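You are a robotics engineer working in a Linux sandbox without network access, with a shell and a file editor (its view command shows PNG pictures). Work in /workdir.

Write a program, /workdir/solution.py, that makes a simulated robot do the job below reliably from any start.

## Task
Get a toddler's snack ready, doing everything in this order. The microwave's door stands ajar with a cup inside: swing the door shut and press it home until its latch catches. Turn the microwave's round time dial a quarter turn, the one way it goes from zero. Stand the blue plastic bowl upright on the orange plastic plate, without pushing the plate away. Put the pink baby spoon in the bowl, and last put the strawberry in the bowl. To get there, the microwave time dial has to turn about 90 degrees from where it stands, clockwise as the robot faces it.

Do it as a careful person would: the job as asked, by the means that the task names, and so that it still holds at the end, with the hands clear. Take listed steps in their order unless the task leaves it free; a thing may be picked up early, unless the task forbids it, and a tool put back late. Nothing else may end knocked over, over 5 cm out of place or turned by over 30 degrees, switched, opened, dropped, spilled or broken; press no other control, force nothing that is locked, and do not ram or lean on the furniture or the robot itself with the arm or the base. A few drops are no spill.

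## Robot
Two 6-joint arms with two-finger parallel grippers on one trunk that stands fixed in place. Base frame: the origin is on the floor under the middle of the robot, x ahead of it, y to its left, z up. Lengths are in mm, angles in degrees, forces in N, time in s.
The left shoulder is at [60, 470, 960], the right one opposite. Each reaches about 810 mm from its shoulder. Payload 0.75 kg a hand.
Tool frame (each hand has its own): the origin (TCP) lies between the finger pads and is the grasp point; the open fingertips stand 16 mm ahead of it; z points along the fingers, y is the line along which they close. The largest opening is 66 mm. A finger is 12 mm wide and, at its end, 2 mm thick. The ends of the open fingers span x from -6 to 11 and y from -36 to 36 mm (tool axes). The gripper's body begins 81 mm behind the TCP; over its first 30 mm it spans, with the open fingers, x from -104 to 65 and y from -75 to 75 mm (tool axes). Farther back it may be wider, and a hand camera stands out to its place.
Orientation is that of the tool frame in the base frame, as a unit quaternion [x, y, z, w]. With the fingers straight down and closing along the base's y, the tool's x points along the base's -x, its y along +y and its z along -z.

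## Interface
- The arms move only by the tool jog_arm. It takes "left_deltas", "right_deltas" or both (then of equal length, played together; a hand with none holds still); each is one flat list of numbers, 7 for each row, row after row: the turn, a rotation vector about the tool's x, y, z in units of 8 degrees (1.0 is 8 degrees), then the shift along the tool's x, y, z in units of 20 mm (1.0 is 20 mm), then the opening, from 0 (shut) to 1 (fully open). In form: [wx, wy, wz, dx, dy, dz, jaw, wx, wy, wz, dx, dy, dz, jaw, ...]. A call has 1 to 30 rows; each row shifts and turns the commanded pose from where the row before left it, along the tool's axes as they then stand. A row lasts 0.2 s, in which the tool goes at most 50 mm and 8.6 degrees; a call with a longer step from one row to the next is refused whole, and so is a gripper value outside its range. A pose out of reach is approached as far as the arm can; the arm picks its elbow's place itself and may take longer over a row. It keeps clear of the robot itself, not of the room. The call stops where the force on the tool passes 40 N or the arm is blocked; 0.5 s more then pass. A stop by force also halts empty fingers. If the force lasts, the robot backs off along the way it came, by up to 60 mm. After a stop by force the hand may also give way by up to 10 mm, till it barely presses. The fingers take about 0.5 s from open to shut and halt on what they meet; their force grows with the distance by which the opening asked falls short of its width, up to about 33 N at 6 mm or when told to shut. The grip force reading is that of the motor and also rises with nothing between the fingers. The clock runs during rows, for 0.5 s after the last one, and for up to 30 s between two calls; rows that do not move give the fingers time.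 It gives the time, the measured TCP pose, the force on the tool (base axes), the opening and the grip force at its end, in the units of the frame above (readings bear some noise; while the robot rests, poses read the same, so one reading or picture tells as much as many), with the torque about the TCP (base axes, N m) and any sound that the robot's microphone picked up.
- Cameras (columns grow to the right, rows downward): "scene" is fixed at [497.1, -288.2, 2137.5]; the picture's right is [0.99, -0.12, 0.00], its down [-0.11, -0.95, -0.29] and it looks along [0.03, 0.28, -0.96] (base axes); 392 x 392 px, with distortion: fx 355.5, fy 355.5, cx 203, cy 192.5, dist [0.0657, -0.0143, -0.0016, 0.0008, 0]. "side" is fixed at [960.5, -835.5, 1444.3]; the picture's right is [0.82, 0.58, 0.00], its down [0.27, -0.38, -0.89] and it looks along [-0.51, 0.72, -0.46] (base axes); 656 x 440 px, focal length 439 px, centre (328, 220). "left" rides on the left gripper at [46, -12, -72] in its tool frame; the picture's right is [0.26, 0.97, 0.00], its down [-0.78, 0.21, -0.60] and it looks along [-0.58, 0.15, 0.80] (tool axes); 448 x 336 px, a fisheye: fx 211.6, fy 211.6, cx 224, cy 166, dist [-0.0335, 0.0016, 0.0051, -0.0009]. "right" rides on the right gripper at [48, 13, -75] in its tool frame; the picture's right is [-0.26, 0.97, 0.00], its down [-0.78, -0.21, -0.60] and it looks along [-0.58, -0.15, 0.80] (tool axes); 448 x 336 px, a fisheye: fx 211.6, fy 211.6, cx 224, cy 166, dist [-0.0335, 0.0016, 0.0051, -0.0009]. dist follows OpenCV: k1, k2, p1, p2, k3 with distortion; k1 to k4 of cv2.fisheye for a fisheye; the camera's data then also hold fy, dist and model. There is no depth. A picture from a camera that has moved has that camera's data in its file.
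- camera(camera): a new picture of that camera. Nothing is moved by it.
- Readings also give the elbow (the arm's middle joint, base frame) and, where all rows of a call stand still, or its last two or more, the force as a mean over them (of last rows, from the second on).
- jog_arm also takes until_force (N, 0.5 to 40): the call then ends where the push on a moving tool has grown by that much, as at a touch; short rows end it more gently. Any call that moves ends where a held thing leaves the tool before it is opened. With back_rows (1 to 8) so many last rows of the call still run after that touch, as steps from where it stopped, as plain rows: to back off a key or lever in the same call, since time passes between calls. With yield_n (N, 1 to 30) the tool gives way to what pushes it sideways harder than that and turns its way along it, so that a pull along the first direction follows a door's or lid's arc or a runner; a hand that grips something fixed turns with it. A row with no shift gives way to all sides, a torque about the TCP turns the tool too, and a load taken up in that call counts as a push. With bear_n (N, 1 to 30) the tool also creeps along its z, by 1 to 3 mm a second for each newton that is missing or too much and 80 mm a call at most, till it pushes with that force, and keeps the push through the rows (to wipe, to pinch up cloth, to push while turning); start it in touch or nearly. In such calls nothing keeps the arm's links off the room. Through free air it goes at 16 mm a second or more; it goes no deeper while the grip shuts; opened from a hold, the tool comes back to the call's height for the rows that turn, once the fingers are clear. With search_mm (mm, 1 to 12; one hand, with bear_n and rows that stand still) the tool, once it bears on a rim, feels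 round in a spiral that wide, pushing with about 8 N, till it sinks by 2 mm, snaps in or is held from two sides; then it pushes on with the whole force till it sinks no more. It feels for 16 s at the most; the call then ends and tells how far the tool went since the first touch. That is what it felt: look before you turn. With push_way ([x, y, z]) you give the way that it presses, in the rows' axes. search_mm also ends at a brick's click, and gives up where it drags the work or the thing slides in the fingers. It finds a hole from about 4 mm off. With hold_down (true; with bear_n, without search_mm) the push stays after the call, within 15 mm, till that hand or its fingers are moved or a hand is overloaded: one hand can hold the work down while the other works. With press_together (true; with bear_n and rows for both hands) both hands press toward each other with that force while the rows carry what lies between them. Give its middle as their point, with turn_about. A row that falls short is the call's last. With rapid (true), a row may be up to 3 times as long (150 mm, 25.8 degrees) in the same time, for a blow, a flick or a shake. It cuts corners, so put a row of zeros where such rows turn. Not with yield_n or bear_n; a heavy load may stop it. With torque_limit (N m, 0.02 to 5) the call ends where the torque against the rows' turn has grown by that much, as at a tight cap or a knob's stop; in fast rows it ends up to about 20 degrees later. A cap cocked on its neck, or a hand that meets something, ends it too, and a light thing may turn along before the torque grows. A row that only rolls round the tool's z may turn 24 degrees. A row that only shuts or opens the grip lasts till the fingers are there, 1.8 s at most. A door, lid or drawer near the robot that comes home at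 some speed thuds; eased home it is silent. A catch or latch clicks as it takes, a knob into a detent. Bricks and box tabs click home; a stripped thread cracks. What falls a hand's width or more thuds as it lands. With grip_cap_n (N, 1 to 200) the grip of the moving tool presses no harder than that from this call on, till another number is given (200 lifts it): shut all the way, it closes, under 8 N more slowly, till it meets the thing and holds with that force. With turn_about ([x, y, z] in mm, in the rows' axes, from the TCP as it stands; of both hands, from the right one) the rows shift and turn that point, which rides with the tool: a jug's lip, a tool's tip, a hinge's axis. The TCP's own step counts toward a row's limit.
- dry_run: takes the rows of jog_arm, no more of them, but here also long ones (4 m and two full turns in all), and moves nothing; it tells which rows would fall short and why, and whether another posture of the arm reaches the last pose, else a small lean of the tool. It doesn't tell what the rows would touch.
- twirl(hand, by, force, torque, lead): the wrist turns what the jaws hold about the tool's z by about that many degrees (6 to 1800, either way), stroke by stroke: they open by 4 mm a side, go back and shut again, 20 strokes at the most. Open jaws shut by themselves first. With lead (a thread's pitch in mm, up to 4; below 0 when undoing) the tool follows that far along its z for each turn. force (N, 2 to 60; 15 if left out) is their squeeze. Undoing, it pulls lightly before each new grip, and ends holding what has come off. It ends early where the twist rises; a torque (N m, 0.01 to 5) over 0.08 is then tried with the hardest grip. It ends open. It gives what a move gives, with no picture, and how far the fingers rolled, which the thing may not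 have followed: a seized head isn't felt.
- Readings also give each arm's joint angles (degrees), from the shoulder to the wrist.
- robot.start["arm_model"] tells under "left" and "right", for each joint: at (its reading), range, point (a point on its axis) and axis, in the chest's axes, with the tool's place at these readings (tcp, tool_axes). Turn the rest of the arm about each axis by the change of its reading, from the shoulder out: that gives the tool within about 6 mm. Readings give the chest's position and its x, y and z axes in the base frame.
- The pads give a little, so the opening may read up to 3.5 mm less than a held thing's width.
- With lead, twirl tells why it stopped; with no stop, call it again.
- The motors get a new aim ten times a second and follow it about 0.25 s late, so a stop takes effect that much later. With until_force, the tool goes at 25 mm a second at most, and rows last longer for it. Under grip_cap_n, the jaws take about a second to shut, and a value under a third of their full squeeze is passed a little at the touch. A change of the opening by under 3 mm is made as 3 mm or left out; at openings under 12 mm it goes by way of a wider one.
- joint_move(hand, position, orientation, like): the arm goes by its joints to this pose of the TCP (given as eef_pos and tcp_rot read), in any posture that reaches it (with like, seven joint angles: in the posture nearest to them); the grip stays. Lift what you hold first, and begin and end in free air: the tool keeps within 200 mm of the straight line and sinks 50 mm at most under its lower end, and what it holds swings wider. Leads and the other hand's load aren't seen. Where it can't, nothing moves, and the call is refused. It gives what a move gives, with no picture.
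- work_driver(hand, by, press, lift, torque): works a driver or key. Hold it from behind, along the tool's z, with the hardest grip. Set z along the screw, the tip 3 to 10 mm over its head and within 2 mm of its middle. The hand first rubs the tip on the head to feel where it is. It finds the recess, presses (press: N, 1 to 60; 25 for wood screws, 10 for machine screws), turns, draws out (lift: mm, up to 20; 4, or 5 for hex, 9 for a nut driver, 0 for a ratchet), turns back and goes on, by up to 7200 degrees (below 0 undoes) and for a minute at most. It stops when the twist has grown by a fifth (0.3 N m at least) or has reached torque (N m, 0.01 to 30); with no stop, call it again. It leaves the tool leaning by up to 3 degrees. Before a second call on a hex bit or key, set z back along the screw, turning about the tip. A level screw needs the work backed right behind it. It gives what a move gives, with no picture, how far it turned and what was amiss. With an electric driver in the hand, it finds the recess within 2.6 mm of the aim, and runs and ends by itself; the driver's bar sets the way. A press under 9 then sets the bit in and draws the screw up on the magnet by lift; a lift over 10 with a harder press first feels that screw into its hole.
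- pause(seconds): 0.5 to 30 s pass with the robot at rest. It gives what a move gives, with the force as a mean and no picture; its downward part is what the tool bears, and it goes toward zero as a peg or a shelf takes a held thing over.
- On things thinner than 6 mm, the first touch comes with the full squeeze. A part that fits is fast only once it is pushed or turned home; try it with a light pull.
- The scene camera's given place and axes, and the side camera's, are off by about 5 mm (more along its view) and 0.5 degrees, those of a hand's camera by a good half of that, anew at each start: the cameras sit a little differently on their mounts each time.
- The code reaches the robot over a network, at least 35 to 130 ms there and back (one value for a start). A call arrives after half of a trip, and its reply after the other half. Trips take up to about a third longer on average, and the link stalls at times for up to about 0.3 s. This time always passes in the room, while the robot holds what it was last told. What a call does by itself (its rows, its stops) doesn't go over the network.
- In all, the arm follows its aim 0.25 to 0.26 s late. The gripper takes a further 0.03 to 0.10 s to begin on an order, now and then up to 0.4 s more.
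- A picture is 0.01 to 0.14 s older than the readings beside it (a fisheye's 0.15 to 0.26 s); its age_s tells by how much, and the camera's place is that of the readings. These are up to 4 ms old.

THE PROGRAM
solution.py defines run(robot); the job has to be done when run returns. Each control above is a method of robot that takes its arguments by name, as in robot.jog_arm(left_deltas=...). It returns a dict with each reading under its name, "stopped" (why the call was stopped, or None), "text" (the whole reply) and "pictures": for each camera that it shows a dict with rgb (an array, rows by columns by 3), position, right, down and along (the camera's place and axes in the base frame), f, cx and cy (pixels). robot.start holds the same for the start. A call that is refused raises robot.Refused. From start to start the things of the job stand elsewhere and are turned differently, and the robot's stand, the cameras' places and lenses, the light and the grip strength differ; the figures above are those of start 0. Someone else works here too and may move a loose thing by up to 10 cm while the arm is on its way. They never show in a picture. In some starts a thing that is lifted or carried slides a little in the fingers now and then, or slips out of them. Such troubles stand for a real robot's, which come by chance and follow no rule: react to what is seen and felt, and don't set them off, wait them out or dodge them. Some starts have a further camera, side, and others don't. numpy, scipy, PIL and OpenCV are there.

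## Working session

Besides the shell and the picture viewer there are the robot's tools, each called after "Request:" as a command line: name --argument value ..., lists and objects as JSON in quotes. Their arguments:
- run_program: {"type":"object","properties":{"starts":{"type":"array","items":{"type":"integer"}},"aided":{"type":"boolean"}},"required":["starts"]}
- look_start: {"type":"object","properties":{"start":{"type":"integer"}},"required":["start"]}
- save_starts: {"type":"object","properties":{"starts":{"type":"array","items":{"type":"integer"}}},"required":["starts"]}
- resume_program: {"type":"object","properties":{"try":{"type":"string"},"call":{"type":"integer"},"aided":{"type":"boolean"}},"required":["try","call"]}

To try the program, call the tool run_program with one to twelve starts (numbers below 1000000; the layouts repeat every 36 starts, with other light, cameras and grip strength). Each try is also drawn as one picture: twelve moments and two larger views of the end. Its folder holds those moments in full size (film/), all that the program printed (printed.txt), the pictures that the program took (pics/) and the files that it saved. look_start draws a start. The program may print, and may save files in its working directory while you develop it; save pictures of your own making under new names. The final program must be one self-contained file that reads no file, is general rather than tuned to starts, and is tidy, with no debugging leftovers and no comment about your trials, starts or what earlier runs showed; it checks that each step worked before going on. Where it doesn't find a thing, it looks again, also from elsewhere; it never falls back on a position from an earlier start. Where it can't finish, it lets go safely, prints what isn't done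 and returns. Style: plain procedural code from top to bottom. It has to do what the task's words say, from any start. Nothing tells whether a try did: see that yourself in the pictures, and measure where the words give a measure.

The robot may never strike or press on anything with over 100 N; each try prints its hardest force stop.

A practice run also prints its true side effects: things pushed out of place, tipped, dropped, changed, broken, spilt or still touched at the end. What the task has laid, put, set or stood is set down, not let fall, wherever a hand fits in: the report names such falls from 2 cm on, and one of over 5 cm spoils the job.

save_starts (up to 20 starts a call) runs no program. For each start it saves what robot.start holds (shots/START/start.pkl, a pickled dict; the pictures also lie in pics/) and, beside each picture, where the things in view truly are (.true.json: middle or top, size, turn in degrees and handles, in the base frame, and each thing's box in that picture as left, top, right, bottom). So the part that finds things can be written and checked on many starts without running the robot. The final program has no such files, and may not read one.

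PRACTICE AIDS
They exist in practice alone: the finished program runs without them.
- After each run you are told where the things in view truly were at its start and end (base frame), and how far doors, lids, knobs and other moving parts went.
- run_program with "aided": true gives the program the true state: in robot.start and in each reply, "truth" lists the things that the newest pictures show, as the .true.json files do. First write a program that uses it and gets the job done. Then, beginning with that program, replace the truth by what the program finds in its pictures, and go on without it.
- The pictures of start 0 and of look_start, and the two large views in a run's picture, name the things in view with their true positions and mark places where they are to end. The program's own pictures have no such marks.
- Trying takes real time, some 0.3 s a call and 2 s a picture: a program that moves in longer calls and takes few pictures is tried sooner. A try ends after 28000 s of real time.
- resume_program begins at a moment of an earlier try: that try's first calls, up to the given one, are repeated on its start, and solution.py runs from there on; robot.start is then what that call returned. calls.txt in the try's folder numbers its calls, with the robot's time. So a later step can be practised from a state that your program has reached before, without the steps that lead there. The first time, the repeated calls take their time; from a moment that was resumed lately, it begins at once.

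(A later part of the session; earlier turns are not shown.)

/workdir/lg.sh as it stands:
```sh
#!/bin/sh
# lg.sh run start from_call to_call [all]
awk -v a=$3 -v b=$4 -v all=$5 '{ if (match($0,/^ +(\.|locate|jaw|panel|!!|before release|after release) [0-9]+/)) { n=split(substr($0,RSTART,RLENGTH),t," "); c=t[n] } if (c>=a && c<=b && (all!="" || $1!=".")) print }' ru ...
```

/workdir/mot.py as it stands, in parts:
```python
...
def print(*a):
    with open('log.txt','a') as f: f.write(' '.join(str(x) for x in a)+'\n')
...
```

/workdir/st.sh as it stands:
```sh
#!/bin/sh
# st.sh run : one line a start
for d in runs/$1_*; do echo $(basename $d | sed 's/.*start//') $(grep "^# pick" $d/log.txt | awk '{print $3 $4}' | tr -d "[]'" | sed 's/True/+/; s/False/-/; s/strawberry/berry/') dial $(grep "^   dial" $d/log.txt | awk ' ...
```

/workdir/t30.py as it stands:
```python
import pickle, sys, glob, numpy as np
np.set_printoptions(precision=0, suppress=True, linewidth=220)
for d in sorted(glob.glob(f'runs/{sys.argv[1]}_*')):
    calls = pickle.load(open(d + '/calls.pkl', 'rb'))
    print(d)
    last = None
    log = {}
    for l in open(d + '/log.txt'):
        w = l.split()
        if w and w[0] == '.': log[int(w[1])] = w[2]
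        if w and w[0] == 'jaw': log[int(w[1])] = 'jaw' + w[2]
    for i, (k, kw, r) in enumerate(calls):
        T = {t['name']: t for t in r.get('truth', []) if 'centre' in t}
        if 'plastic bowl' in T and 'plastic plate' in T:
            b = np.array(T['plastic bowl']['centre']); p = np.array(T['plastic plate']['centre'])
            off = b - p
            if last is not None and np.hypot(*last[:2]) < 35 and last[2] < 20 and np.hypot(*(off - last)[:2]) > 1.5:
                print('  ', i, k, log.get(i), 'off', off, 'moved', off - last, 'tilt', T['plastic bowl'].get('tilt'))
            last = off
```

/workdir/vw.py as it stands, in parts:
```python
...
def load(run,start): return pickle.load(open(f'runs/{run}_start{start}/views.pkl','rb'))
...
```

```bash
cd /workdir; ./st.sh 019; python3 t30.py 019; W=190 ./lg.sh 019 188417 140 330 | grep -v "locate.*fixed\|area\|release\|jaw"| sed 's/Tspoon.*//'
```

```text
105 bowl+ spoon+ berry+ dial -1 87 door -0.4 none stops off 29
119092 bowl+ bowl+ bowl+ spoon+ berry+ dial 0 88 door -0.9 none stops 14 231 off 4
13579 bowl+ spoon+ berry+ dial 0 89 door -0.5 none stops off 2
138503 bowl+ bowl+ spoon+ spoon+ berry+ dial -1 88 door -0.3 none 223 226 stops off 10
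180135 bowl+ spoon+ berry+ dial 0 87 door 2.1 -0.5 none stops 17 31 off 13
18440 bowl+ spoon+ berry+ dial -1 87 door 2.4 -0.4 none stops 17 33 36 37 38 off 8
188417 bowl+ bowl- bowl- bowl- bowl- bowl- bowl- bowl- bowl- bowl- bowl- bowl- bowl- bowl+ spoon+ dial -1 91 door -0.6 none stops off 13
196736 bowl+ spoon+ spoon+ berry+ berry+ dial -1 87 door -0.5 none stops 214 SLIP1 off 1
51 bowl+ spoon+ berry+ dial -3 88 door -0.9 none stops off 3
58 bowl+ bowl+ spoon+ spoon+ berry+ dial 0 91 door -0.5 none 218 stops off 4
73 bowl+ spoon+ berry+ dial -3 88 door -0.7 none stops off 9
7601 bowl+ spoon+ berry+ dial 0 89 door -0.5 none stops off 5
runs/019_start105
   100 jog_arm creep off [-21. -10.  15.] moved [-1. -3.  5.] tilt 8
   101 jog_arm creep off [-18. -10.  19.] moved [3. 0. 4.] tilt 1
   103 jog_arm creep off [-16. -12.  21.] moved [ 2. -1.  2.] tilt 5
   146 jog_arm jaw24 off [-14. -22.  18.] moved [-4. -7. -1.] tilt 0
runs/019_start119092
runs/019_start13579
runs/019_start138503
   275 jog_arm jaw39 off [ 7.  7. 18.] moved [4. 6. 0.] tilt 0
runs/019_start180135
   109 jog_arm creep off [-6. -1. 18.] moved [  0. -11.   0.] tilt 0
   162 jog_arm creep off [-4.  0. 18.] moved [2. 0. 0.] tilt 0
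   163 jog_arm jaw24 off [-7.  2. 18.] moved [-3.  2.  0.] tilt 0
   164 jog_arm creep off [-8.  5. 18.] moved [-1.  3.  0.] tilt 0
   210 jog_arm creep off [-10.   1.  20.] moved [-1. -3.  1.] tilt 4
runs/019_start18440
   108 jog_arm creep off [-7.  2. 18.] moved [-2. -1.  0.] tilt 0
   159 jog_arm jaw24 off [-9.  1. 19.] moved [-2. -1.  1.] tilt 1
runs/019_start188417
runs/019_start196736
runs/019_start51
   175 jog_arm jaw39 off [-3. -2. 18.] moved [-3. -1.  0.] tilt 0
runs/019_start58
   267 jog_arm carry off [ 7. -3. 18.] moved [ 4. -3.  0.] tilt 0
   274 jog_arm jaw39 off [ 6.  0. 19.] moved [-3.  4.  1.] tilt 2
runs/019_start73
   180 jog_arm creep off [ 8.  5. 18.] moved [ 2.  0. -1.] tilt 0
runs/019_start7601
   88 jog_arm creep off [-6.  1. 18.] moved [-2.  0.  0.] tilt 0
   136 jog_arm jaw24 off [-7. -1. 19.] moved [-1. -2.  1.] tilt 1
   137 jog_arm creep off [-7. -3. 18.] moved [ 0. -2. -1.] tilt 0
 plan_pick bowl ('left', ([-51.5, -9. , 27. ]), 'tilt 44 toward -74', ([525.5, -98.8, 936.1]), 'tilt 53 toward -57', 575) 0.5
 locate 142 bowl hand (([575.8, -95.6, 907.6]), -30, ([-4.7, 3. , 0. ])) Tbowl=[581.0, -84.0, 938.0] yaw -17.0 tilt 0 z[915.0, 961.0] 0.1
 plan_pick bowl ('left', ([-51.5, -9. , 27. ]), 'tilt 44 toward -74', ([524.3, -104.6, 934.6]), 'tilt 53 toward -57', 579) 0.5
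 locate 144 bowl hand (([576.4, -95.9, 906.9]), -30, ([-4.4, 3.3, 0. ])) Tbowl=[581.0, -84.0, 938.0] yaw -17.0 tilt 0 z[915.0, 961.0] 0.1
 plan_pick bowl ('left', ([-51.5, -9. , 27. ]), 'tilt 44 toward -74', ([524.9, -104.9, 933.9]), 'tilt 53 toward -57', 579) 0.4
 locate 146 bowl hand (([576.8, -96.8, 907.4]), -30, ([-4.5, 3.1, 0. ])) Tbowl=[581.0, -84.0, 938.0] yaw -17.0 tilt 0 z[915.0, 961.0] 0.1
 plan_pick bowl ('right', ([-51.5, -9. , 27. ]), 'tilt 44 toward -74', ([598.8, -144.2, 934.4]), 'tilt 44 toward 31', 500) 0.4
 locate 152 bowl hand (([583.6, -83.3, 918.4]), -30, ([-4.2, 0.6, 0. ])) Tbowl=[581.0, -84.0, 938.0] yaw -17.0 tilt 0 z[915.0, 961.0] 0.1
 plan_pick bowl ('left', ([-51.5, -9. , 27. ]), 'tilt 44 toward -74', ([532.1, -92.3, 945.4]), 'tilt 53 toward -57', 577) 0.5
 locate 156 bowl hand (([576.4, -92.7, 908.5]), -30, ([-4.2, 2.2, 0. ])) Tbowl=[581.0, -84.0, 938.0] yaw -17.0 tilt 0 z[915.0, 961.0] 0.1
 plan_pick bowl ('left', ([-51.5, -9. , 27. ]), 'tilt 44 toward -74', ([524.9, -101.7, 935.5]), 'tilt 53 toward -57', 577) 0.4
 locate 158 bowl hand (([576.1, -96.3, 906.9]), -30, ([-4.4, 3.1, 0. ])) Tbowl=[581.0, -84.0, 938.0] yaw -17.0 tilt 0 z[915.0, 961.0] 0.1
 plan_pick bowl ('right', ([-51.5, -9. , 27. ]), 'tilt 44 toward -74', ([598.1, -143.7, 933.9]), 'tilt 44 toward 31', 499) 0.5
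 locate 162 bowl hand (([582. , -81.9, 918.4]), -30, ([-3.8, 1.4, 0. ])) Tbowl=[581.0, -84.0, 938.0] yaw -17.0 tilt 0 z[915.0, 961.0] 0.1
 plan_pick bowl ('left', ([-51.5, -9. , 27. ]), 'tilt 44 toward -74', ([530.5, -90.9, 945.4]), 'tilt 53 toward -57', 574) 0.5
 locate 166 bowl hand (([576.3, -91.6, 908.1]), -30, ([-3.9, 2.2, 0. ])) Tbowl=[581.0, -84.0, 938.0] yaw -17.0 tilt 0 z[915.0, 961.0] 0.1
 plan_pick bowl ('left', ([-51.5, -9. , 27. ]), 'tilt 44 toward -74', ([524.8, -100.6, 935.1]), 'tilt 53 toward -57', 576) 0.5
 locate 168 bowl hand (([576.1, -96.7, 906.7]), -30, ([-4.3, 3.3, 0. ])) Tbowl=[581.0, -84.0, 938.0] yaw -17.0 tilt 0 z[915.0, 961.0] 0.1
 plan_pick bowl ('right', ([-51.5, -9. , 27. ]), 'tilt 44 toward -74', ([598.1, -144.1, 933.7]), 'tilt 44 toward 31', 499) 0.5
 locate 173 bowl hand (([581.9, -81.7, 918.8]), -30, ([-3.6, 1.5, 0. ])) Tbowl=[581.0, -84.0, 938.0] yaw -17.0 tilt 0 z[915.0, 961.0] 0.1
 plan_pick bowl ('left', ([-51.5, -9. , 27. ]), 'tilt 44 toward -74', ([530.4, -90.7, 945.8]), 'tilt 53 toward -57', 574) 0.5
 locate 177 bowl hand (([576.5, -92.5, 908.2]), -30, ([-4.2, 2.3, 0. ])) Tbowl=[581.0, -84.0, 938.0] yaw -17.0 tilt 0 z[915.0, 961.0] 0.1
 plan_pick bowl ('left', ([-51.5, -9. , 27. ]), 'tilt 44 toward -74', ([525. , -101.5, 935.2]), 'tilt 53 toward -57', 577) 0.4
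 locate 179 bowl hand (([576.3, -96.1, 906.9]), -30, ([-4.4, 3.1, 0. ])) Tbowl=[581.0, -84.0, 938.0] yaw -17.0 tilt 0 z[915.0, 961.0] 0.1
 plan_pick bowl ('right', ([-51.5, -9. , 27. ]), 'tilt 44 toward -74', ([598.3, -143.5, 933.9]), 'tilt 44 toward 31', 500) 0.4
# pick ['bowl'] False call 179 t 343.3
# served 0 off 165 shift [-9. -26.7 -19.4] counter 907 call 182 t 351.5
 plan_pick bowl ('right', ([-51.5, 0. , 27. ]), 'tilt 21 toward 0', ([531.7, -121.8, 934.1]), 'tilt 21 toward 30', 539) 0.4
 locate 185 bowl hand (([578.6, -81.2, 915.3]), -30, ([-3.4, 1.6, 0. ])) Tbowl=[581.0, -84.0, 938.0] yaw -17.0 tilt 0 z[915.0, 961.0] 0.1
 plan_pick bowl ('left', ([-51.5, -9. , 27. ]), 'tilt 44 toward -74', ([527.1, -90.2, 942.3]), 'tilt 53 toward -57', 571) 0.5
 locate 189 bowl hand (([576. , -95. , 907.7]), -30, ([-4.4, 2.7, 0. ])) Tbowl=[581.0, -84.0, 938.0] yaw -17.0 tilt 0 z[915.0, 961.0] 0.1
 plan_pick bowl ('left', ([-51.5, -9. , 27. ]), 'tilt 44 toward -74', ([524.5, -104. , 934.7]), 'tilt 53 toward -57', 578) 0.4
 locate 191 bowl hand (([576.4, -96.5, 906.7]), -30, ([-4.3, 3.3, 0. ])) Tbowl=[581.0, -84.0, 938.0] yaw -17.0 tilt 0 z[915.0, 961.0] 0.1
 plan_pick bowl ('right', ([-51.5, -9. , 27. ]), 'tilt 44 toward -74', ([598.5, -143.9, 933.7]), 'tilt 44 toward 31', 499) 0.5
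 locate 195 bowl hand (([583.4, -82.5, 918.9]), -30, ([-4., 1., 0.])) Tbowl=[581.0, -84.0, 938.0] yaw -17.0 tilt 0 z[915.0, 961.0] 0.1
 plan_pick bowl ('left', ([-51.5, -9. , 27. ]), 'tilt 44 toward -74', ([531.9, -91.5, 945.9]), 'tilt 53 toward -57', 576) 0.5
 locate 199 bowl hand (([576.9, -90.6, 908.3]), -30, ([-3.9, 2.1, 0. ])) Tbowl=[581.0, -84.0, 938.0] yaw -17.0 tilt 0 z[915.0, 961.0] 0.1
 plan_pick bowl ('left', ([-51.5, -9. , 27. ]), 'tilt 44 toward -74', ([525.4, -99.6, 935.3]), 'tilt 53 toward -57', 576) 0.5
 locate 201 bowl hand (([575.9, -96.6, 906.9]), -30, ([-4.3, 3.3, 0. ])) Tbowl=[581.0, -84.0, 938.0] yaw -17.0 tilt 0 z[915.0, 961.0] 0.1
 plan_pick bowl ('right', ([-51.5, -9. , 27. ]), 'tilt 44 toward -74', ([597.9, -144. , 933.9]), 'tilt 44 toward 31', 499) 0.5
 locate 205 bowl hand (([582. , -82. , 918.1]), -30, ([-3.8, 1.4, 0. ])) Tbowl=[581.0, -84.0, 938.0] yaw -17.0 tilt 0 z[915.0, 961.0] 0.1
 plan_pick bowl ('left', ([-51.5, -9. , 27. ]), 'tilt 44 toward -74', ([530.5, -91. , 945.1]), 'tilt 53 toward -57', 574) 0.6
 locate 209 bowl hand (([576.6, -91.6, 908.6]), -30, ([-4. , 2.2, 0. ])) Tbowl=[581.0, -84.0, 938.0] yaw -17.0 tilt 0 z[915.0, 961.0] 0.1
 plan_pick bowl ('left', ([-51.5, -9. , 27. ]), 'tilt 44 toward -74', ([525.1, -100.6, 935.6]), 'tilt 53 toward -57', 576) 0.5
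 locate 211 bowl hand (([576.2, -96.7, 906.6]), -30, ([-4.4, 3.3, 0. ])) Tbowl=[581.0, -84.0, 938.0] yaw -17.0 tilt 0 z[915.0, 961.0] 0.1
 plan_pick bowl ('right', ([-51.5, -9. , 27. ]), 'tilt 44 toward -74', ([598.2, -144.1, 933.6]), 'tilt 44 toward 31', 499) 0.5
 locate 215 bowl hand (([583.1, -82.8, 918.7]), -30, ([-4. , 1.1, 0. ])) Tbowl=[581.0, -84.0, 938.0] yaw -17.0 tilt 0 z[915.0, 961.0] 0.1
 plan_pick bowl ('left', ([-51.5, -9. , 27. ]), 'tilt 44 toward -74', ([531.6, -91.8, 945.7]), 'tilt 53 toward -57', 576) 0.5
 locate 218 bowl hand (([576. , -94.3, 907.6]), -30, ([-4.5, 2.7, 0. ])) Tbowl=[581.0, -84.0, 938.0] yaw -17.0 tilt 0 z[915.0, 961.0] 0.1
 plan_pick bowl ('left', ([-51.5, -9. , 27. ]), 'tilt 44 toward -74', ([524.5, -103.3, 934.6]), 'tilt 53 toward -57', 578) 0.5
 locate 220 bowl hand (([576.6, -96.2, 907. ]), -30, ([-4.3, 3.2, 0. ])) Tbowl=[581.0, -84.0, 938.0] yaw -17.0 tilt 0 z[915.0, 961.0] 0.1
 plan_pick bowl ('right', ([-51.5, 0. , 27. ]), 'tilt 21 toward 0', ([532. , -121.9, 934. ]), 'tilt 21 toward 30', 540) 0.5
# pick ['bowl'] False call 220 t 450.0
# served 0 off 165 shift [-8.7 -26.8 -19.4] counter 907 call 224 t 459.5
 plan_pick bowl ('right', ([-51.5, 0. , 27. ]), 'tilt 21 toward 0', ([531.9, -122. , 934.1]), 'tilt 21 toward 30', 539) 0.5
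 locate 227 bowl hand (([578.5, -81.3, 916.1]), -30, ([-3.1, 1.7, 0. ])) Tbowl=[581.0, -84.0, 938.0] yaw -17.0 tilt 0 z[915.0, 961.0] 0.1
 plan_pick bowl ('left', ([-51.5, -9. , 27. ]), 'tilt 44 toward -74', ([527. , -90.3, 943.1]), 'tilt 53 toward -57', 571) 0.5
 locate 231 bowl hand (([575.9, -93.6, 907.8]), -30, ([-4.1, 2.6, 0. ])) Tbowl=[581.0, -84.0, 938.0] yaw -17.0 tilt 0 z[915.0, 961.0] 0.1
 plan_pick bowl ('left', ([-51.5, -9. , 27. ]), 'tilt 44 toward -74', ([524.4, -102.6, 934.8]), 'tilt 53 toward -57', 577) 0.5
 locate 233 bowl hand (([576.1, -96.1, 906.6]), -30, ([-4.4, 3.2, 0. ])) Tbowl=[581.0, -84.0, 938.0] yaw -17.0 tilt 0 z[915.0, 961.0] 0.1
 plan_pick bowl ('left', ([-51.5, -9. , 27. ]), 'tilt 44 toward -74', ([524.6, -105.1, 933.6]), 'tilt 53 toward -57', 579) 0.5
 locate 235 bowl hand (([576.9, -96.7, 907.4]), -30, ([-4.7, 3.3, 0. ])) Tbowl=[581.0, -84.0, 938.0] yaw -17.0 tilt 0 z[915.0, 961.0] 0.1
 plan_pick bowl ('right', ([-51.5, 0. , 27. ]), 'tilt 21 toward 0', ([532.3, -122.4, 934.4]), 'tilt 21 toward 30', 540) 0.5
 locate 239 bowl hand (([578.3, -81.2, 915.1]), -30, ([-3.3, 1.6, 0. ])) Tbowl=[581.0, -84.0, 938.0] yaw -17.0 tilt 0 z[915.0, 961.0] 0.1
 plan_pick bowl ('left', ([-51.5, -9. , 27. ]), 'tilt 44 toward -74', ([526.8, -90.2, 942.1]), 'tilt 53 toward -57', 571) 0.6
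 locate 243 bowl hand (([575.5, -94.3, 907.4]), -30, ([-4.2, 2.8, 0. ])) Tbowl=[581.0, -84.0, 938.0] yaw -17.0 tilt 0 z[915.0, 961.0] 0.1
 plan_pick bowl ('left', ([-51.5, -9. , 27. ]), 'tilt 44 toward -74', ([524. , -103.3, 934.4]), 'tilt 53 toward -57', 577) 0.5
 locate 245 bowl hand (([576.6, -96.2, 907.1]), -30, ([-4.6, 3.2, 0. ])) Tbowl=[581.0, -84.0, 938.0] yaw -17.0 tilt 0 z[915.0, 961.0] 0.1
 plan_pick bowl ('right', ([-51.5, 0. , 27. ]), 'tilt 21 toward 0', ([532. , -121.9, 934.1]), 'tilt 21 toward 30', 540) 0.5
 locate 249 bowl hand (([579. , -81.4, 916.9]), -30, ([-3. , 1.2, 0. ])) Tbowl=[581.0, -84.0, 938.0] yaw -17.0 tilt 0 z[915.0, 961.0] 0.1
 plan_pick bowl ('left', ([-51.5, -9. , 27. ]), 'tilt 44 toward -74', ([527.5, -90.4, 943.9]), 'tilt 53 toward -57', 572) 0.6
 locate 253 bowl hand (([576.1, -93.4, 907.4]), -30, ([-4.2, 2.5, 0. ])) Tbowl=[581.0, -84.0, 938.0] yaw -17.0 tilt 0 z[915.0, 961.0] 0.1
 plan_pick bowl ('left', ([-51.5, -9. , 27. ]), 'tilt 44 toward -74', ([524.6, -102.4, 934.4]), 'tilt 53 toward -57', 577) 0.5
 locate 258 bowl hand (([576.2, -96.5, 906.4]), -30, ([-4.3, 3.4, 0. ])) Tbowl=[581.0, -84.0, 938.0] yaw -17.0 tilt 0 z[915.0, 961.0] 0.1
 plan_pick bowl ('right', ([-51.5, -9. , 27. ]), 'tilt 44 toward -74', ([598.3, -143.9, 933.4]), 'tilt 44 toward 31', 499) 0.5
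 locate 262 bowl hand (([583.3, -82.6, 919.1]), -30, ([-3.7, 0.9, 0. ])) Tbowl=[581.0, -84.0, 938.0] yaw -17.0 tilt 0 z[915.0, 961.0] 0.1
 plan_pick bowl ('left', ([-51.5, -9. , 27. ]), 'tilt 44 toward -74', ([531.8, -91.6, 946.1]), 'tilt 53 toward -57', 576) 0.5
 locate 266 bowl hand (([576.8, -92.1, 908.5]), -30, ([-3.9, 2.1, 0. ])) Tbowl=[581.0, -84.0, 938.0] yaw -17.0 tilt 0 z[915.0, 961.0] 0.1
 plan_pick bowl ('left', ([-51.5, -9. , 27. ]), 'tilt 44 toward -74', ([525.3, -101.1, 935.5]), 'tilt 53 toward -57', 577) 0.5
# pick ['bowl'] False call 266 t 570.8
# served 0 off 165 shift [-8.4 -22.7 -17.9] counter 908 call 269 t 578.7
 plan_pick bowl ('left', ([-51.5, -9. , 27. ]), 'tilt 44 toward -74', ([525.3, -101.1, 935.6]), 'tilt 53 toward -57', 577) 0.5
 locate 273 bowl hand (([576.4, -93.8, 907.2]), -30, ([-4.1, 2.9, 0. ])) Tbowl=[581.0, -84.0, 938.0] yaw -17.0 tilt 0 z[915.0, 961.0] 0.1
 plan_pick bowl ('left', ([-51.5, -9. , 27. ]), 'tilt 44 toward -74', ([524.9, -102.8, 934.2]), 'tilt 53 toward -57', 577) 0.5
 locate 275 bowl hand (([576.4, -96.3, 906.5]), -30, ([-4.3, 3.4, 0. ])) Tbowl=[581.0, -84.0, 938.0] yaw -17.0 tilt 0 z[915.0, 961.0] 0.1
 plan_pick bowl ('right', ([-51.5, -9. , 27. ]), 'tilt 44 toward -74', ([598.4, -143.7, 933.5]), 'tilt 44 toward 31', 499) 0.5
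 locate 279 bowl hand (([582.2, -82. , 917.8]), -30, ([-3.8, 1.5, 0. ])) Tbowl=[581.0, -84.0, 938.0] yaw -17.0 tilt 0 z[915.0, 961.0] 0.1
 plan_pick bowl ('left', ([-51.5, -9. , 27. ]), 'tilt 44 toward -74', ([530.7, -91. , 944.8]), 'tilt 53 toward -57', 574) 0.5
 locate 282 bowl hand (([576.2, -94.6, 908. ]), -30, ([-4.6, 2.7, 0. ])) Tbowl=[581.0, -84.0, 938.0] yaw -17.0 tilt 0 z[915.0, 961.0] 0.1
 plan_pick bowl ('left', ([-51.5, -9. , 27. ]), 'tilt 44 toward -74', ([524.7, -103.6, 935. ]), 'tilt 53 toward -57', 578) 0.5
 locate 284 bowl hand (([576.3, -96.3, 906.9]), -30, ([-4.3, 3.3, 0. ])) Tbowl=[581.0, -84.0, 938.0] yaw -17.0 tilt 0 z[915.0, 961.0] 0.1
 plan_pick bowl ('right', ([-51.5, -9. , 27. ]), 'tilt 44 toward -74', ([598.3, -143.7, 933.9]), 'tilt 44 toward 31', 499) 0.5
 locate 288 bowl hand (([582.7, -82.2, 918.8]), -30, ([-3.8, 1.2, 0. ])) Tbowl=[581.0, -84.0, 938.0] yaw -17.0 tilt 0 z[915.0, 961.0] 0.1
 plan_pick bowl ('left', ([-51.5, -9. , 27. ]), 'tilt 44 toward -74', ([531.2, -91.2, 945.8]), 'tilt 53 toward -57', 575) 0.5
 locate 292 bowl hand (([575.7, -93.3, 907.8]), -30, ([-4.3, 2.6, 0. ])) Tbowl=[581.0, -84.0, 938.0] yaw -17.0 tilt 0 z[915.0, 961.0] 0.1
 plan_pick bowl ('left', ([-51.5, -9. , 27. ]), 'tilt 44 toward -74', ([524.2, -102.3, 934.8]), 'tilt 53 toward -57', 577) 0.4
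 locate 294 bowl hand (([576.5, -96. , 907. ]), -30, ([-4.5, 3.3, 0. ])) Tbowl=[581.0, -84.0, 938.0] yaw -17.0 tilt 0 z[915.0, 961.0] 0.1
 plan_pick bowl ('right', ([-51.5, 0. , 27. ]), 'tilt 21 toward 0', ([531.9, -121.7, 934. ]), 'tilt 21 toward 30', 540) 0.4
 locate 298 bowl hand (([578.6, -81.3, 916.5]), -30, ([-3. , 1.4, 0. ])) Tbowl=[581.0, -84.0, 938.0] yaw -17.0 tilt 0 z[915.0, 961.0] 0.1
 plan_pick bowl ('left', ([-51.5, -9. , 27. ]), 'tilt 44 toward -74', ([527.1, -90.3, 943.5]), 'tilt 53 toward -57', 571) 0.5
 locate 302 bowl hand (([575.7, -94.2, 907.7]), -30, ([-4.4, 2.7, 0. ])) Tbowl=[581.0, -84.0, 938.0] yaw -17.0 tilt 0 z[915.0, 961.0] 0.1
 plan_pick bowl ('left', ([-51.5, -9. , 27. ]), 'tilt 44 toward -74', ([524.2, -103.2, 934.7]), 'tilt 53 toward -57', 577) 0.5
 locate 304 bowl hand (([576.3, -96.1, 906.8]), -30, ([-4.3, 3.3, 0. ])) Tbowl=[581.0, -84.0, 938.0] yaw -17.0 tilt 0 z[915.0, 961.0] 0.1
 plan_pick bowl ('right', ([-51.5, -9. , 27. ]), 'tilt 44 toward -74', ([598.3, -143.5, 933.8]), 'tilt 44 toward 31', 499) 0.5
 locate 308 bowl hand (([582.4, -82.4, 918.9]), -30, ([-3.7, 0.9, 0. ])) Tbowl=[581.0, -84.0, 938.0] yaw -17.0 tilt 0 z[915.0, 961.0] 0.1
 plan_pick bowl ('left', ([-51.5, -9. , 27. ]), 'tilt 44 toward -74', ([530.9, -91.4, 945.9]), 'tilt 53 toward -57', 575) 0.5
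# pick ['bowl'] False call 308 t 681.1
# served 0 off 165 shift [-2.8 -13. -7.5] counter 919 call 310 t 685.0
 plan_pick bowl ('left', ([-51.5, -9. , 27. ]), 'tilt 44 toward -74', ([531. , -91.5, 946.1]), 'tilt 53 toward -57', 575) 0.5
 locate 313 bowl hand (([576. , -95. , 908.4]), -30, ([-4.8, 2.6, 0. ])) Tbowl=[581.0, -84.0, 938.0] yaw -17.0 tilt 0 z[915.0, 961.0] 0.1
 plan_pick bowl ('left', ([-51.5, -9. , 27. ]), 'tilt 44 toward -74', ([524.5, -104. , 935.4]), 'tilt 53 toward -57', 578) 0.5
 locate 315 bowl hand (([576.3, -96.3, 906.8]), -30, ([-4.3, 3.3, 0. ])) Tbowl=[581.0, -84.0, 938.0] yaw -17.0 tilt 0 z[915.0, 961.0] 0.1
 plan_pick bowl ('right', ([-51.5, -9. , 27. ]), 'tilt 44 toward -74', ([598.4, -143.7, 933.8]), 'tilt 44 toward 31', 499) 0.5
 locate 319 bowl hand (([582.4, -82.2, 918.2]), -30, ([-3.7, 1. , 0. ])) Tbowl=[581.0, -84.0, 938.0] yaw -17.0 tilt 0 z[915.0, 961.0] 0.1
 plan_pick bowl ('left', ([-51.5, -9. , 27. ]), 'tilt 44 toward -74', ([530.9, -91.2, 945.2]), 'tilt 53 toward -57', 575) 0.5
 locate 323 bowl hand (([576.7, -93. , 908.2]), -30, ([-4.2, 2.2, 0. ])) Tbowl=[581.0, -84.0, 938.0] yaw -17.0 tilt 0 z[915.0, 961.0] 0.1
 plan_pick bowl ('left', ([-51.5, -9. , 27. ]), 'tilt 44 toward -74', ([525.2, -102. , 935.2]), 'tilt 53 toward -57', 577) 0.5
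 locate 325 bowl hand (([576.4, -96.9, 906.7]), -30, ([-4.5, 3.3, 0. ])) Tbowl=[581.0, -84.0, 938.0] yaw -17.0 tilt 0 z[915.0, 961.0] 0.1
 plan_pick bowl ('right', ([-51.5, -9. , 27. ]), 'tilt 44 toward -74', ([598.4, -144.4, 933.7]), 'tilt 44 toward 31', 499) 0.4
 locate 329 bowl hand (([583. , -82.6, 918.4]), -30, ([-4., 1., 0.])) Tbowl=[581.0, -84.0, 938.0] yaw -17.0 tilt 0 z[915.0, 961.0] 0.1
 plan_pick bowl ('left', ([-51.5, -9. , 27. ]), 'tilt 44 toward -74', ([531.5, -91.6, 945.4]), 'tilt 53 toward -57', 576) 0.4
```

```bash
cd /workdir; W=250 ./lg.sh 019 105 66 112 a | sed 's/ J \[[^]]*\]//; s/ b \[[^]]*\]//; s/ s\[.*//' | grep -v "locate.*fixed\|area"; python3 - <<'EOF'
import pickle
c=pickle.load(open('runs/019_start105/calls.pkl','rb'))
last=None
for i,(k,kw,r) in enumerate(c):
    for t in r.get('truth',[]):
        if t['name']=='plastic plate' and 'centre' in t and t['centre']!=last: print(i,t['centre'],t.get('tilt')); last=t['centre']
EOF
```

```text
 locate 66 bowl hand (([538.9, -151.5, 912.6]), -22, ([-3.5, -1.9, 0. ])) Tbowl=[535.0, -142.0, 938.0] yaw -110.0 tilt 0 z[915.0, 961.0] 0.1
 plan_pick bowl ('right', ([-51.5, 9. , 27. ]), 'tilt 44 toward 74', ([498.8, -118. , 939.6]), 'tilt 44 toward 44', 438) 0.5
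 . 67 reach r [479.2 -134.4 975. ] err [-0.5 2. 0.1] F [1.9, 2.5, 7.0] w 66.0 d 426 b[535.0, -142.0, 938.0]
 locate 68 bowl hand (([539.9, -152.4, 913.6]), -22, ([-3.7, -2. , 0. ])) Tbowl=[535.0, -142.0, 938.0] yaw -110.0 tilt 0 z[915.0, 961.0] 0.1
 plan_pick bowl ('right', ([-51.5, 9. , 27. ]), 'tilt 44 toward 74', ([499.8, -118.9, 940.6]), 'tilt 44 toward 44', 438) 0.6
 . 69 reach r [485. -134.6 964.3] err [0.2 -1.3 -0.8] F [-10.4, -6.0, 0.5] w 29.9 d 427 b[535.0, -142.0, 938.0]
 . 70 creep r [487.4 -131.7 960.1] err [-0.1 0.3 -0.2] F [-11.7, -9.2, -0.5] w 29.9 d 428 b[535.0, -142.0, 938.0]
 . 71 creep r [490.6 -130. 955.7] err [0.7 -0.6 -0.7] F [-13.2, -8.4, 0.0] w 29.9 d 430 b[535.0, -142.0, 938.0]
 . 72 creep r [493.3 -128.6 952.9] err [0.8 -1.8 0.5] F [-11.3, -8.8, 1.7] w 29.9 d 431 b[535.0, -142.0, 938.0]
 . 73 creep r [494.8 -124.6 949.7] err [-0.1 -0.4 1.2] F [-12.1, -11.0, -0.4] w 29.9 d 433 b[535.0, -142.0, 938.0]
 . 74 creep r [498.1 -122.5 944.7] err [0.7 -1. 0.2] F [-12.0, -11.3, -1.3] w 29.9 d 436 b[535.0, -142.0, 938.0]
 . 75 creep r [499.4 -117.9 941.4] err [-0.4 1. 0.9] F [-9.5, -6.8, 2.4] w 29.9 d 439 b[535.0, -142.0, 938.0]
 jaw 76 0 w 5.1 grip 27.3
 . 77 reach r [501.7 -115.2 962.6] err [1.9 1.2 -3.5] F [-0.4, -0.2, -11.2] w 5.1 d 450 b[539.0, -136.0, 961.0]
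# pick ['bowl'] True call 77 t 126.7
 plan_put bowl (([501.9, 99.5, 941.2]), 'tilt 49 toward 62', 'thing', ([-7.8, 0. , 13.3]), ([0., -14., 0.]), 'goal', 575)
 . 78 carry r [499. -72.5 968.3] err [0.8 -4.3 1.2] F [-14.5, -11.4, -2.0] w 5.1 d 471 b[539.0, -88.0, 969.0]
 . 79 carry r [494.3 -19.9 976.3] err [-0.2 1.4 0.3] F [-14.3, -13.7, -3.9] w 5.1 d 502 b[536.0, -29.0, 980.0]
 . 80 carry r [491. 26.7 981.1] err [-0. 1. 0.5] F [-15.9, -16.7, -3.9] w 5.1 d 530 b[534.0, 23.0, 987.0]
 . 81 carry r [486.8 70.5 982.2] err [-0.7 -2.2 -0.6] F [-16.4, -18.6, -3.7] w 5.1 d 555 b[530.0, 73.0, 992.0]
 . 82 reach r [486.8 74.2 980.3] err [-0.7 1.5 -0.2] F [-18.0, -21.7, -5.2] w 5.1 d 557 b[530.0, 77.0, 990.0]
 locate 83 bowl hand held (([543.1, 68.7, 968.8]), 0, ([-0.5, -2.9, 0. ])) Tbowl=[530.0, 77.0, 990.0] yaw -77.0 tilt 16 z[947.0, 1032.0] 0.1
 hold bowl 5.1 [-51.4 9. 25. ] [-0.6 -2.9 -3.5] 
 locate 83 plate hand (([563.5, 93.4, 912.8]), -23, ([-2.4, -2.9, 0. ])) Tplate=[557.0, 101.0, 926.0] yaw 16.0 tilt 0 z[915.0, 937.0] 0.1
 plan_put bowl (([506.8, 102.4, 938. ]), 'tilt 51 toward 56', 'thing', ([-0.8, 0. , 13.3]), ([0., -14., 0.]), 'goal', 572)
 . 84 carry r [494.4 87.7 960.2] err [-1.6 1.5 -1.8] F [-16.1, -20.2, -2.3] w 5.1 d 559 b[536.0, 88.0, 973.0]
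 . 85 reach r [494.3 87.3 961.4] err [-1.7 1.1 -0.6] F [17.2, 21.2, -1.7] w 5.1 d 558 b[536.0, 88.0, 974.0]
 locate 86 bowl hand held (([550. , 78.3, 950.1]), 0, ([0.1, -0.5, 0. ])) Tbowl=[536.0, 88.0, 974.0] yaw -81.0 tilt 18 z[929.0, 1019.0] 0.1
 hold bowl 5.1 [-51.3 9. 24.4] [0.1 -0.5 -0. ] 
 locate 86 plate hand (([564.2, 92.2, 911.9]), -23, ([-2.1, -3.1, 0. ])) Tplate=[557.0, 101.0, 926.0] yaw 16.0 tilt 0 z[915.0, 937.0] 0.1
 plan_put bowl (([507.8, 101.2, 936.4]), 'tilt 51 toward 56', 'thing', ([-0.8, 0. , 13.3]), ([0., -14., 0.]), 'goal', 570)
 . 87 carry r [494.6 88.3 973. ] err [0.3 1. 3.6] F [6.3, 8.9, -5.3] w 5.1 d 561 b[536.0, 89.0, 986.0]
 . 88 carry r [507. 100.4 956.4] err [-0.8 -0.8 -0.1] F [-20.3, -23.5, -3.8] w 5.1 d 573 b[548.0, 101.0, 970.0]
 . 89 reach r [508.1 100.9 956.3] err [0.2 -0.3 -0.2] F [-19.8, -23.4, -4.3] w 5.1 d 574 b[549.0, 101.0, 970.0]
 . 90 creep r [508. 100.9 950.7] err [0. -0. -0.3] F [4.2, 4.4, 6.3] w 4.8 d 574 b[549.0, 101.0, 964.0]
 . 91 creep r [508.6 100.6 945.7] err [0.7 -0.4 -0. ] F [3.6, 4.7, 6.2] w 4.8 d 573 b[550.0, 101.0, 959.0]
 . 92 creep r [508.5 100.5 939.4] err [0.6 -0.7 -1. ] F [4.8, 7.5, 5.8] w 4.8 d 571 b[549.0, 101.0, 953.0]
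 . 93 touch_down r [509.7 101.3 938. ] err [1.2 0.8 1.6] F [5.3, 8.1, 7.6] w 5.1 d 570 b[550.0, 102.0, 953.0]
 . 94 touch_down r [509.2 101.2 937.8] err [0.8 0.7 2.8] F [-14.8, -17.6, 1.0] w 5.1 d 571 b[549.0, 102.0, 953.0]
 . 95 touch_down r [507.8 101. 934.7] err [-0.7 0.6 -0.2] F [2.1, 3.7, 6.5] w 5.5 d 570 b[547.0, 104.0, 954.0]
 . 96 touch_down r [507.3 100.8 934.8] err [-1.2 0.3 3.1] F [-17.8, -20.5, 1.3] w 5.5 d 570 b[547.0, 103.0, 954.0]
 . 97 touch_down r [507.8 100.7 934.7] err [-0.7 0.2 2.9] F [2.3, 2.7, 9.9] w 5.5 d 570 b[547.0, 103.0, 954.0]
 before release 98 Tbowl=[547.0, 103.0, 954.0] yaw -80.0 tilt 25 z[902.0, 1007.0] Tplate=[557.0, 101.0, 926.0] yaw 16.0 tilt 0 z[915.0, 937.0]
 jaw 99 26 w 25.3 grip 0.0
 . 100 creep r [505.4 94.5 934.1] err [-1.2 -1.3 -1.2] F [21.3, 24.2, 1.1] w 25.8 d 567 b[526.0, 86.0, 949.0]
 . 101 creep r [504.4 93.1 938.7] err [-0.1 0.3 -0.8] F [21.6, 24.1, 0.2] w 25.8 d 566 b[527.0, 87.0, 945.0]
 . 102 creep r [501.5 90.8 940.1] err [-1. 1.1 -3.7] F [19.6, 26.6, -0.3] w 26.0 d 563 b[526.0, 86.0, 945.0]
 . 103 creep r [500.8 87.7 949.1] err [0.4 1. 1. ] F [17.6, 22.9, -1.7] w 26.0 d 561 b[528.0, 85.0, 947.0]
 . 104 creep r [498.2 83. 951.4] err [-0.1 -0.7 -0.9] F [20.5, 24.6, 0.0] w 26.0 d 557 b[530.0, 84.0, 946.0]
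 . 105 <genexpr> r [490.1 67.9 987.8] err [3.2 0.8 -0. ] F [17.1, 21.3, -0.5] w 26.0 d 549 b[533.0, 81.0, 944.0]
 after release 105 Tbowl=[533.0, 81.0, 944.0] yaw -78.0 tilt 0 z[921.0, 967.0] Tplate=[544.0, 97.0, 926.0] yaw 18.0 tilt 0 z[915.0, 937.0]
 . 106 travel r [489.6 66.5 1043.7] err [-0.5 -1.4 0.1] F [0.2, 0.8, -7.9] w 26.0 d 568 b[533.0, 81.0, 944.0]
 . 107 reach r [276.4 -468.8 1147.1] err [1.4 1.2 2.1] F [0.4, 1.7, -9.8] w 66.0 d 459 b[533.0, 81.0, 944.0]
# served 1 off 20 shift [19.3 -32.3 -7.2] counter 914 call 109 t 167.2
 plan_pick spoon ('right', ([8. , 0. , 3.9]), 'tilt 48 toward 180', ([562.9, -356.2, 917.5]), 'tilt 48 toward -58', 499) 0.4
 . 111 travel r [532. -307.8 1045. ] err [-1.7 0.9 1.5] F [-16.8, -15.0, -6.9] w 66.0 d 542 b[533.0, 81.0, 944.0]
 . 112 reach r [533.6 -310. 1019.9] err [-0.2 -1.3 2.2] F [3.1, 2.8, 7.0] w 66.0 d 533 b[533.0, 81.0, 944.0]
1 [557.0, 101.0, 926.0] 0
99 [545.0, 98.0, 948.0] 24
100 [547.0, 96.0, 934.0] 8
101 [545.0, 97.0, 926.0] 0
102 [544.0, 97.0, 926.0] 0
```

```bash
cd /workdir; W=260 ./lg.sh 019 196736 203 222 a | sed 's/ J \[[^]]*\]//; s/ b \[[^]]*\]//; s/ b\[[^]]*\] s\[[^]]*\]//' | grep -v "locate.*fixed\|area"; echo; W=250 ./lg.sh 019 119092 226 236 a | sed 's/ J \[[^]]*\]//; s/ b \[[^]]*\]//' | grep -v "locate.*fixed\|area"; echo;  W=250 ./lg.sh 019 13579 180 196 a | sed 's/ J \[[^]]*\]//; s/ b \[[^]]*\]//; s/ b\[[^]]*\] s\[[^]]*\]//' | grep -v "locate.*fixed\|area"
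```

```text
 . 203 reach l [520.9 281.7 961.9] err [-1.4 0.4 0.9] F [-0.3, -1.4, 5.0] w 66.0 d 419 s[540.0, 280.0, 931.0]
 locate 204 strawberry hand (([541.2, 275. , 913.2]), 87, ([-0.9, 1.3, 0. ])) Tstrawberry=[540.0, 280.0, 931.0] yaw -90.0 tilt 0 z[915.0, 948.0] 0.1
 plan_pick strawberry ('left', ([3.4, 0. , 7.5]), 'tilt 35 toward 0', ([544.5, 274.1, 920.7]), 'tilt 35 toward -15', 427) 0.6
 . 205 reach l [526.9 279.6 947.9] err [-1. 1. -0.4] F [-11.3, 6.4, 0.2] w 52.1 d 420 s[540.0, 280.0, 931.0]
 . 206 creep l [529.3 278.4 943.7] err [-0.5 -0.3 0.3] F [-11.9, 6.5, 0.3] w 52.1 d 422 s[540.0, 280.0, 931.0]
 . 207 creep l [532.9 275.9 940.6] err [0.1 -1.8 1.8] F [-8.7, 3.2, 2.0] w 52.1 d 422 s[540.0, 280.0, 931.0]
 . 208 creep l [534.8 275.7 933.6] err [-0.9 -1.1 -0.7] F [-12.9, 4.7, 0.8] w 52.1 d 423 s[540.0, 280.0, 931.0]
 . 209 creep l [539.9 276.3 929.7] err [1.2 0.4 -0.1] F [-12.3, 7.8, 1.1] w 52.1 d 426 s[540.0, 280.0, 931.0]
 . 210 creep l [541.8 275.3 925.1] err [0.2 0.2 -0.2] F [0.9, -0.9, 6.7] w 52.1 d 426 s[540.0, 280.0, 931.0]
 . 211 creep l [545.4 275. 921.1] err [0.9 0.9 0.4] F [-12.3, 6.2, 1.8] w 52.1 d 426 s[540.0, 280.0, 931.0]
 jaw 212 0 w 28.1 grip 2.7
 . 213 reach l [545.7 274.1 944.7] err [-1.4 0.6 -3. ] F [2.3, -0.9, -9.5] w 28.1 d 435 s[539.0, 282.0, 954.0]
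# pick ['strawberry'] True call 213 t 292.4
 plan_put strawberry (([590.7, 105.2, 946.2]), 'tilt 35 toward -30', 'thing', ([22.9, 7.6, 19. ]), ([0., 0., 0.]), 'goal', 549)
 !! 214 jog_arm [] stopped in row 4 (left hand): the held thing left the tool; the commanded pose is now the measured one
 . 214 carry l [548.6 238.3 967.6] err [-0.3 1.8 3.8] F [-5.3, 2.8, -3.1] w 5.9 d 460 s[534.0, 250.0, 931.0]
 jaw 215 39 w 38.9 grip 0.1
 . 216 travel l [546.9 239. 1039.4] err [-1.9 1. -3.8] F [2.0, -0.6, -8.0] w 38.9 d 492 s[534.0, 250.0, 931.0]
 . 217 reach l [273.3 470. 1144.8] err [-1.7 0. -0.2] F [2.9, -0.7, -7.3] w 66.0 d 455 s[534.0, 250.0, 931.0]
# served 2 off 2 shift [-2.1 -12.7 -12.4] counter 913 call 219 t 301.1
 plan_pick strawberry ('left', ([3.4, 0. , 7.5]), 'tilt 35 toward 0', ([538.2, 243. , 920.5]), 'tilt 35 toward -30', 432) 0.6
 . 221 reach l [504.9 263.5 1034.1] err [3.9 -1. 2.1] F [-6.6, 3.1, -0.3] w 66.0 d 450 s[534.0, 250.0, 931.0]
 locate 222 strawberry hand (([533.1, 247.6, 913. ]), 87, ([-0.6, 0.8, 0. ])) Tstrawberry=[534.0, 250.0, 931.0] yaw -100.0 tilt 0 z[915.0, 948.0] 0.1
 plan_pick strawberry ('left', ([3.4, 0. , 7.5]), 'tilt 35 toward 0', ([536. , 245.9, 920.5]), 'tilt 35 toward -30', 429) 0.6

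 locate 226 spoon hand held (([564.9, 26.5, 1032.9]), 45, ([-1., -0., 0.])) Tspoon=[561.0, 28.0, 1038.0] yaw -43.0 tilt 6 z[1027.0, 1050.0] 0.0
 hold spoon 10.2 [-52.2 0.5 5.6] [-0.8 0.7 0.3] 
 locate 226 bowl hand (([619.2, 70.7, 918.9]), 30, ([-1.6, -2. , 0. ])) Tbowl=[610.0, 73.0, 944.0] yaw -33.0 tilt 0 z[921.0, 967.0] 0.1
 plan_put spoon (([560.9, 13.1, 976.9]), 'tilt 41 toward 45', 'thing', ([-21.6, -21.6, 47. ]), ([-4.2, 4.2, 0. ]), 'goal', 585)
 . 227 carry r [541. -2.7 1021.7] err [-1.1 2.7 1.4] F [-18.2, -16.8, -5.6] w 10.2 d 577 b[610.0, 73.0, 944.0] s[574.0, 35.0, 1016.0] s[590.0, 230.0, 931.0]
 . 228 reach r [542.8 -4.8 1021.5] err [0.7 0.6 1.2] F [23.1, 22.3, 6.8] w 10.2 d 576 b[610.0, 73.0, 944.0] s[575.0, 33.0, 1015.0] s[590.0, 230.0, 931.0]
 locate 229 spoon hand held (([581.2, 32.4, 1009.5]), 45, ([-0.2, 0.4, 0. ])) Tspoon=[575.0, 33.0, 1015.0] yaw -42.0 tilt 6 z[1003.0, 1027.0] 0.0
 hold spoon 10.2 [-54.4 1.1 6.5] [0.2 0.4 -0.2] 
 locate 229 bowl hand (([618.1, 71.6, 919.6]), 30, ([-1.3, -1.4, 0. ])) Tbowl=[610.0, 73.0, 944.0] yaw -33.0 tilt 0 z[921.0, 967.0] 0.1
 plan_put spoon (([557.9, 12.9, 978.7]), 'tilt 41 toward 44', 'thing', ([-21.6, -21.6, 47. ]), ([-4.2, 4.2, 0. ]), 'goal', 585)
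 . 230 carry r [558.4 8.5 995.6] err [0.5 -4.4 0.7] F [-24.9, -24.1, -9.2] w 10.2 d 587 b[610.0, 73.0, 944.0] s[590.0, 45.0, 987.0] s[590.0, 230.0, 931.0]
 !! 231 jog_arm [] stopped in row 2 (right hand):  at 40 N 
 . 231 reach r [554.3 9.3 991.1] err [-3.6 -3.7 -3.9] F [1.6, 0.7, 0.1] w 10.2 d 585 b[610.0, 73.0, 944.0] s[586.0, 45.0, 981.0] s[590.0, 230.0, 931.0]
 . 232 creep r [554.4 9.6 986.1] err [-1.1 -0.9 -0.9] F [4.4, 5.8, 7.0] w 10.2 d 584 b[610.0, 73.0, 944.0] s[586.0, 46.0, 976.0] s[590.0, 230.0, 931.0]
 . 233 creep r [557.6 11.8 982.6] err [0.9 0.1 -0.2] F [-7.8, -9.4, 0.5] w 10.2 d 585 b[610.0, 73.0, 944.0] s[589.0, 48.0, 973.0] s[590.0, 230.0, 931.0]
 . 234 creep r [558.6 12.8 980.4] err [0.7 -0.1 1.7] F [-11.3, -10.7, -0.4] w 10.2 d 585 b[610.0, 73.0, 944.0] s[590.0, 49.0, 971.0] s[590.0, 230.0, 931.0]
 before release 234 Tspoon=[590.0, 49.0, 971.0] yaw -42.0 tilt 10 z[955.0, 988.0] Tbowl=[610.0, 73.0, 944.0] yaw -33.0 tilt 0 z[921.0, 967.0]
 jaw 235 24 w 24.3 grip 0.2
 . 236 creep r [558.3 12.3 979.6] err [-0.8 -0.4 -2.9] F [-4.6, -5.5, -10.2] w 24.3 d 586 b[611.0, 73.0, 944.0] s[590.0, 51.0, 957.0] s[590.0, 230.0, 931.0]

 . 180 carry l [536.8 -0.4 1003.8] err [-1.6 -0.6 -0.5] F [-13.8, 13.5, -1.4] w 27.3 d 519 s[531.0, 7.0, 1002.0]
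 . 181 reach l [537.5 -1.9 1005.4] err [-1. -2.1 1.1] F [-10.2, 8.5, 0.0] w 27.3 d 519 s[531.0, 5.0, 1004.0]
 locate 182 bowl hand (([572. , -35.2, 931. ]), 105, ([-2.4, 3.2, 0. ])) Tbowl=[572.0, -33.0, 944.0] yaw 20.0 tilt 0 z[921.0, 967.0] 0.1
 plan_put strawberry (([562.4, -25.6, 967.9]), 'tilt 57 toward -45', 'thing', ([-11.3, 11.3, 28. ]), ([-8.5, -8.5, 0. ]), 'goal', 542)
 . 183 carry l [538.1 -2.6 1013.3] err [0.7 -0.6 -1.5] F [-1.4, 1.4, -10.2] w 27.3 d 522 s[532.0, 5.0, 1012.0]
 . 184 carry l [563.7 -25.3 992.7] err [1.2 0.3 3.4] F [-17.8, 18.3, -4.1] w 27.3 d 549 s[557.0, -18.0, 991.0]
 . 185 reach l [562.7 -23.8 985.9] err [0.2 1.9 -1.5] F [-5.9, 6.5, -0.1] w 27.3 d 546 s[557.0, -17.0, 984.0]
 . 186 creep l [562.5 -23.2 982.5] err [-0.2 1. 1.1] F [4.6, -3.8, 6.1] w 27.3 d 546 s[556.0, -16.0, 981.0]
 . 187 creep l [561.4 -25.5 976.5] err [-1.1 -0.8 -0.4] F [3.4, -4.4, 6.5] w 27.3 d 543 s[555.0, -18.0, 975.0]
 . 188 creep l [563. -24.3 969.6] err [0.5 0.9 -2.8] F [-3.1, 4.4, 2.5] w 27.3 d 543 s[557.0, -17.0, 968.0]
 . 189 creep l [562.3 -25.4 968.9] err [-0.1 0.2 0.9] F [4.6, -3.5, 6.3] w 27.3 d 542 s[556.0, -18.0, 967.0]
 before release 189 Tstrawberry=[556.0, -18.0, 967.0] yaw -106.0 tilt 12 z[947.0, 988.0] Tbowl=[572.0, -33.0, 944.0] yaw 20.0 tilt 0 z[921.0, 967.0]
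 jaw 190 39 w 39.3 grip 0.1
 . 191 creep l [561.1 -25.8 976. ] err [0.4 -0.1 1.9] F [1.9, -0.7, -7.7] w 39.3 d 542 s[557.0, -18.0, 942.0]
 . 192 creep l [560.6 -25.8 980.8] err [0.7 -1. 0.8] F [-1.0, 1.1, -8.5] w 39.3 d 545 s[557.0, -18.0, 942.0]
 . 193 creep l [559.2 -22.9 984.5] err [0. 1.2 -1.3] F [18.7, -19.4, -0.5] w 39.3 d 543 s[557.0, -18.0, 942.0]
 . 194 creep l [558.1 -23.8 991. ] err [-0.3 -0.5 -0.7] F [-0.9, 1.6, -9.2] w 39.3 d 545 s[557.0, -18.0, 942.0]
 . 195 creep l [558.3 -23.7 998.9] err [0.7 -1.2 1.3] F [3.3, -1.9, -7.4] w 39.3 d 545 s[557.0, -18.0, 942.0]
 . 196 <genexpr> l [552. -18.5 1043.4] err [-1.4 -0.3 1.5] F [-1.8, 2.7, -9.1] w 39.3 d 552 s[557.0, -18.0, 942.0]
 after release 196 Tstrawberry=[557.0, -18.0, 942.0] yaw -102.0 tilt 0 z[926.0, 959.0] Tbowl=[571.0, -32.0, 944.0] yaw 20.0 tilt 0 z[921.0, 967.0]
```

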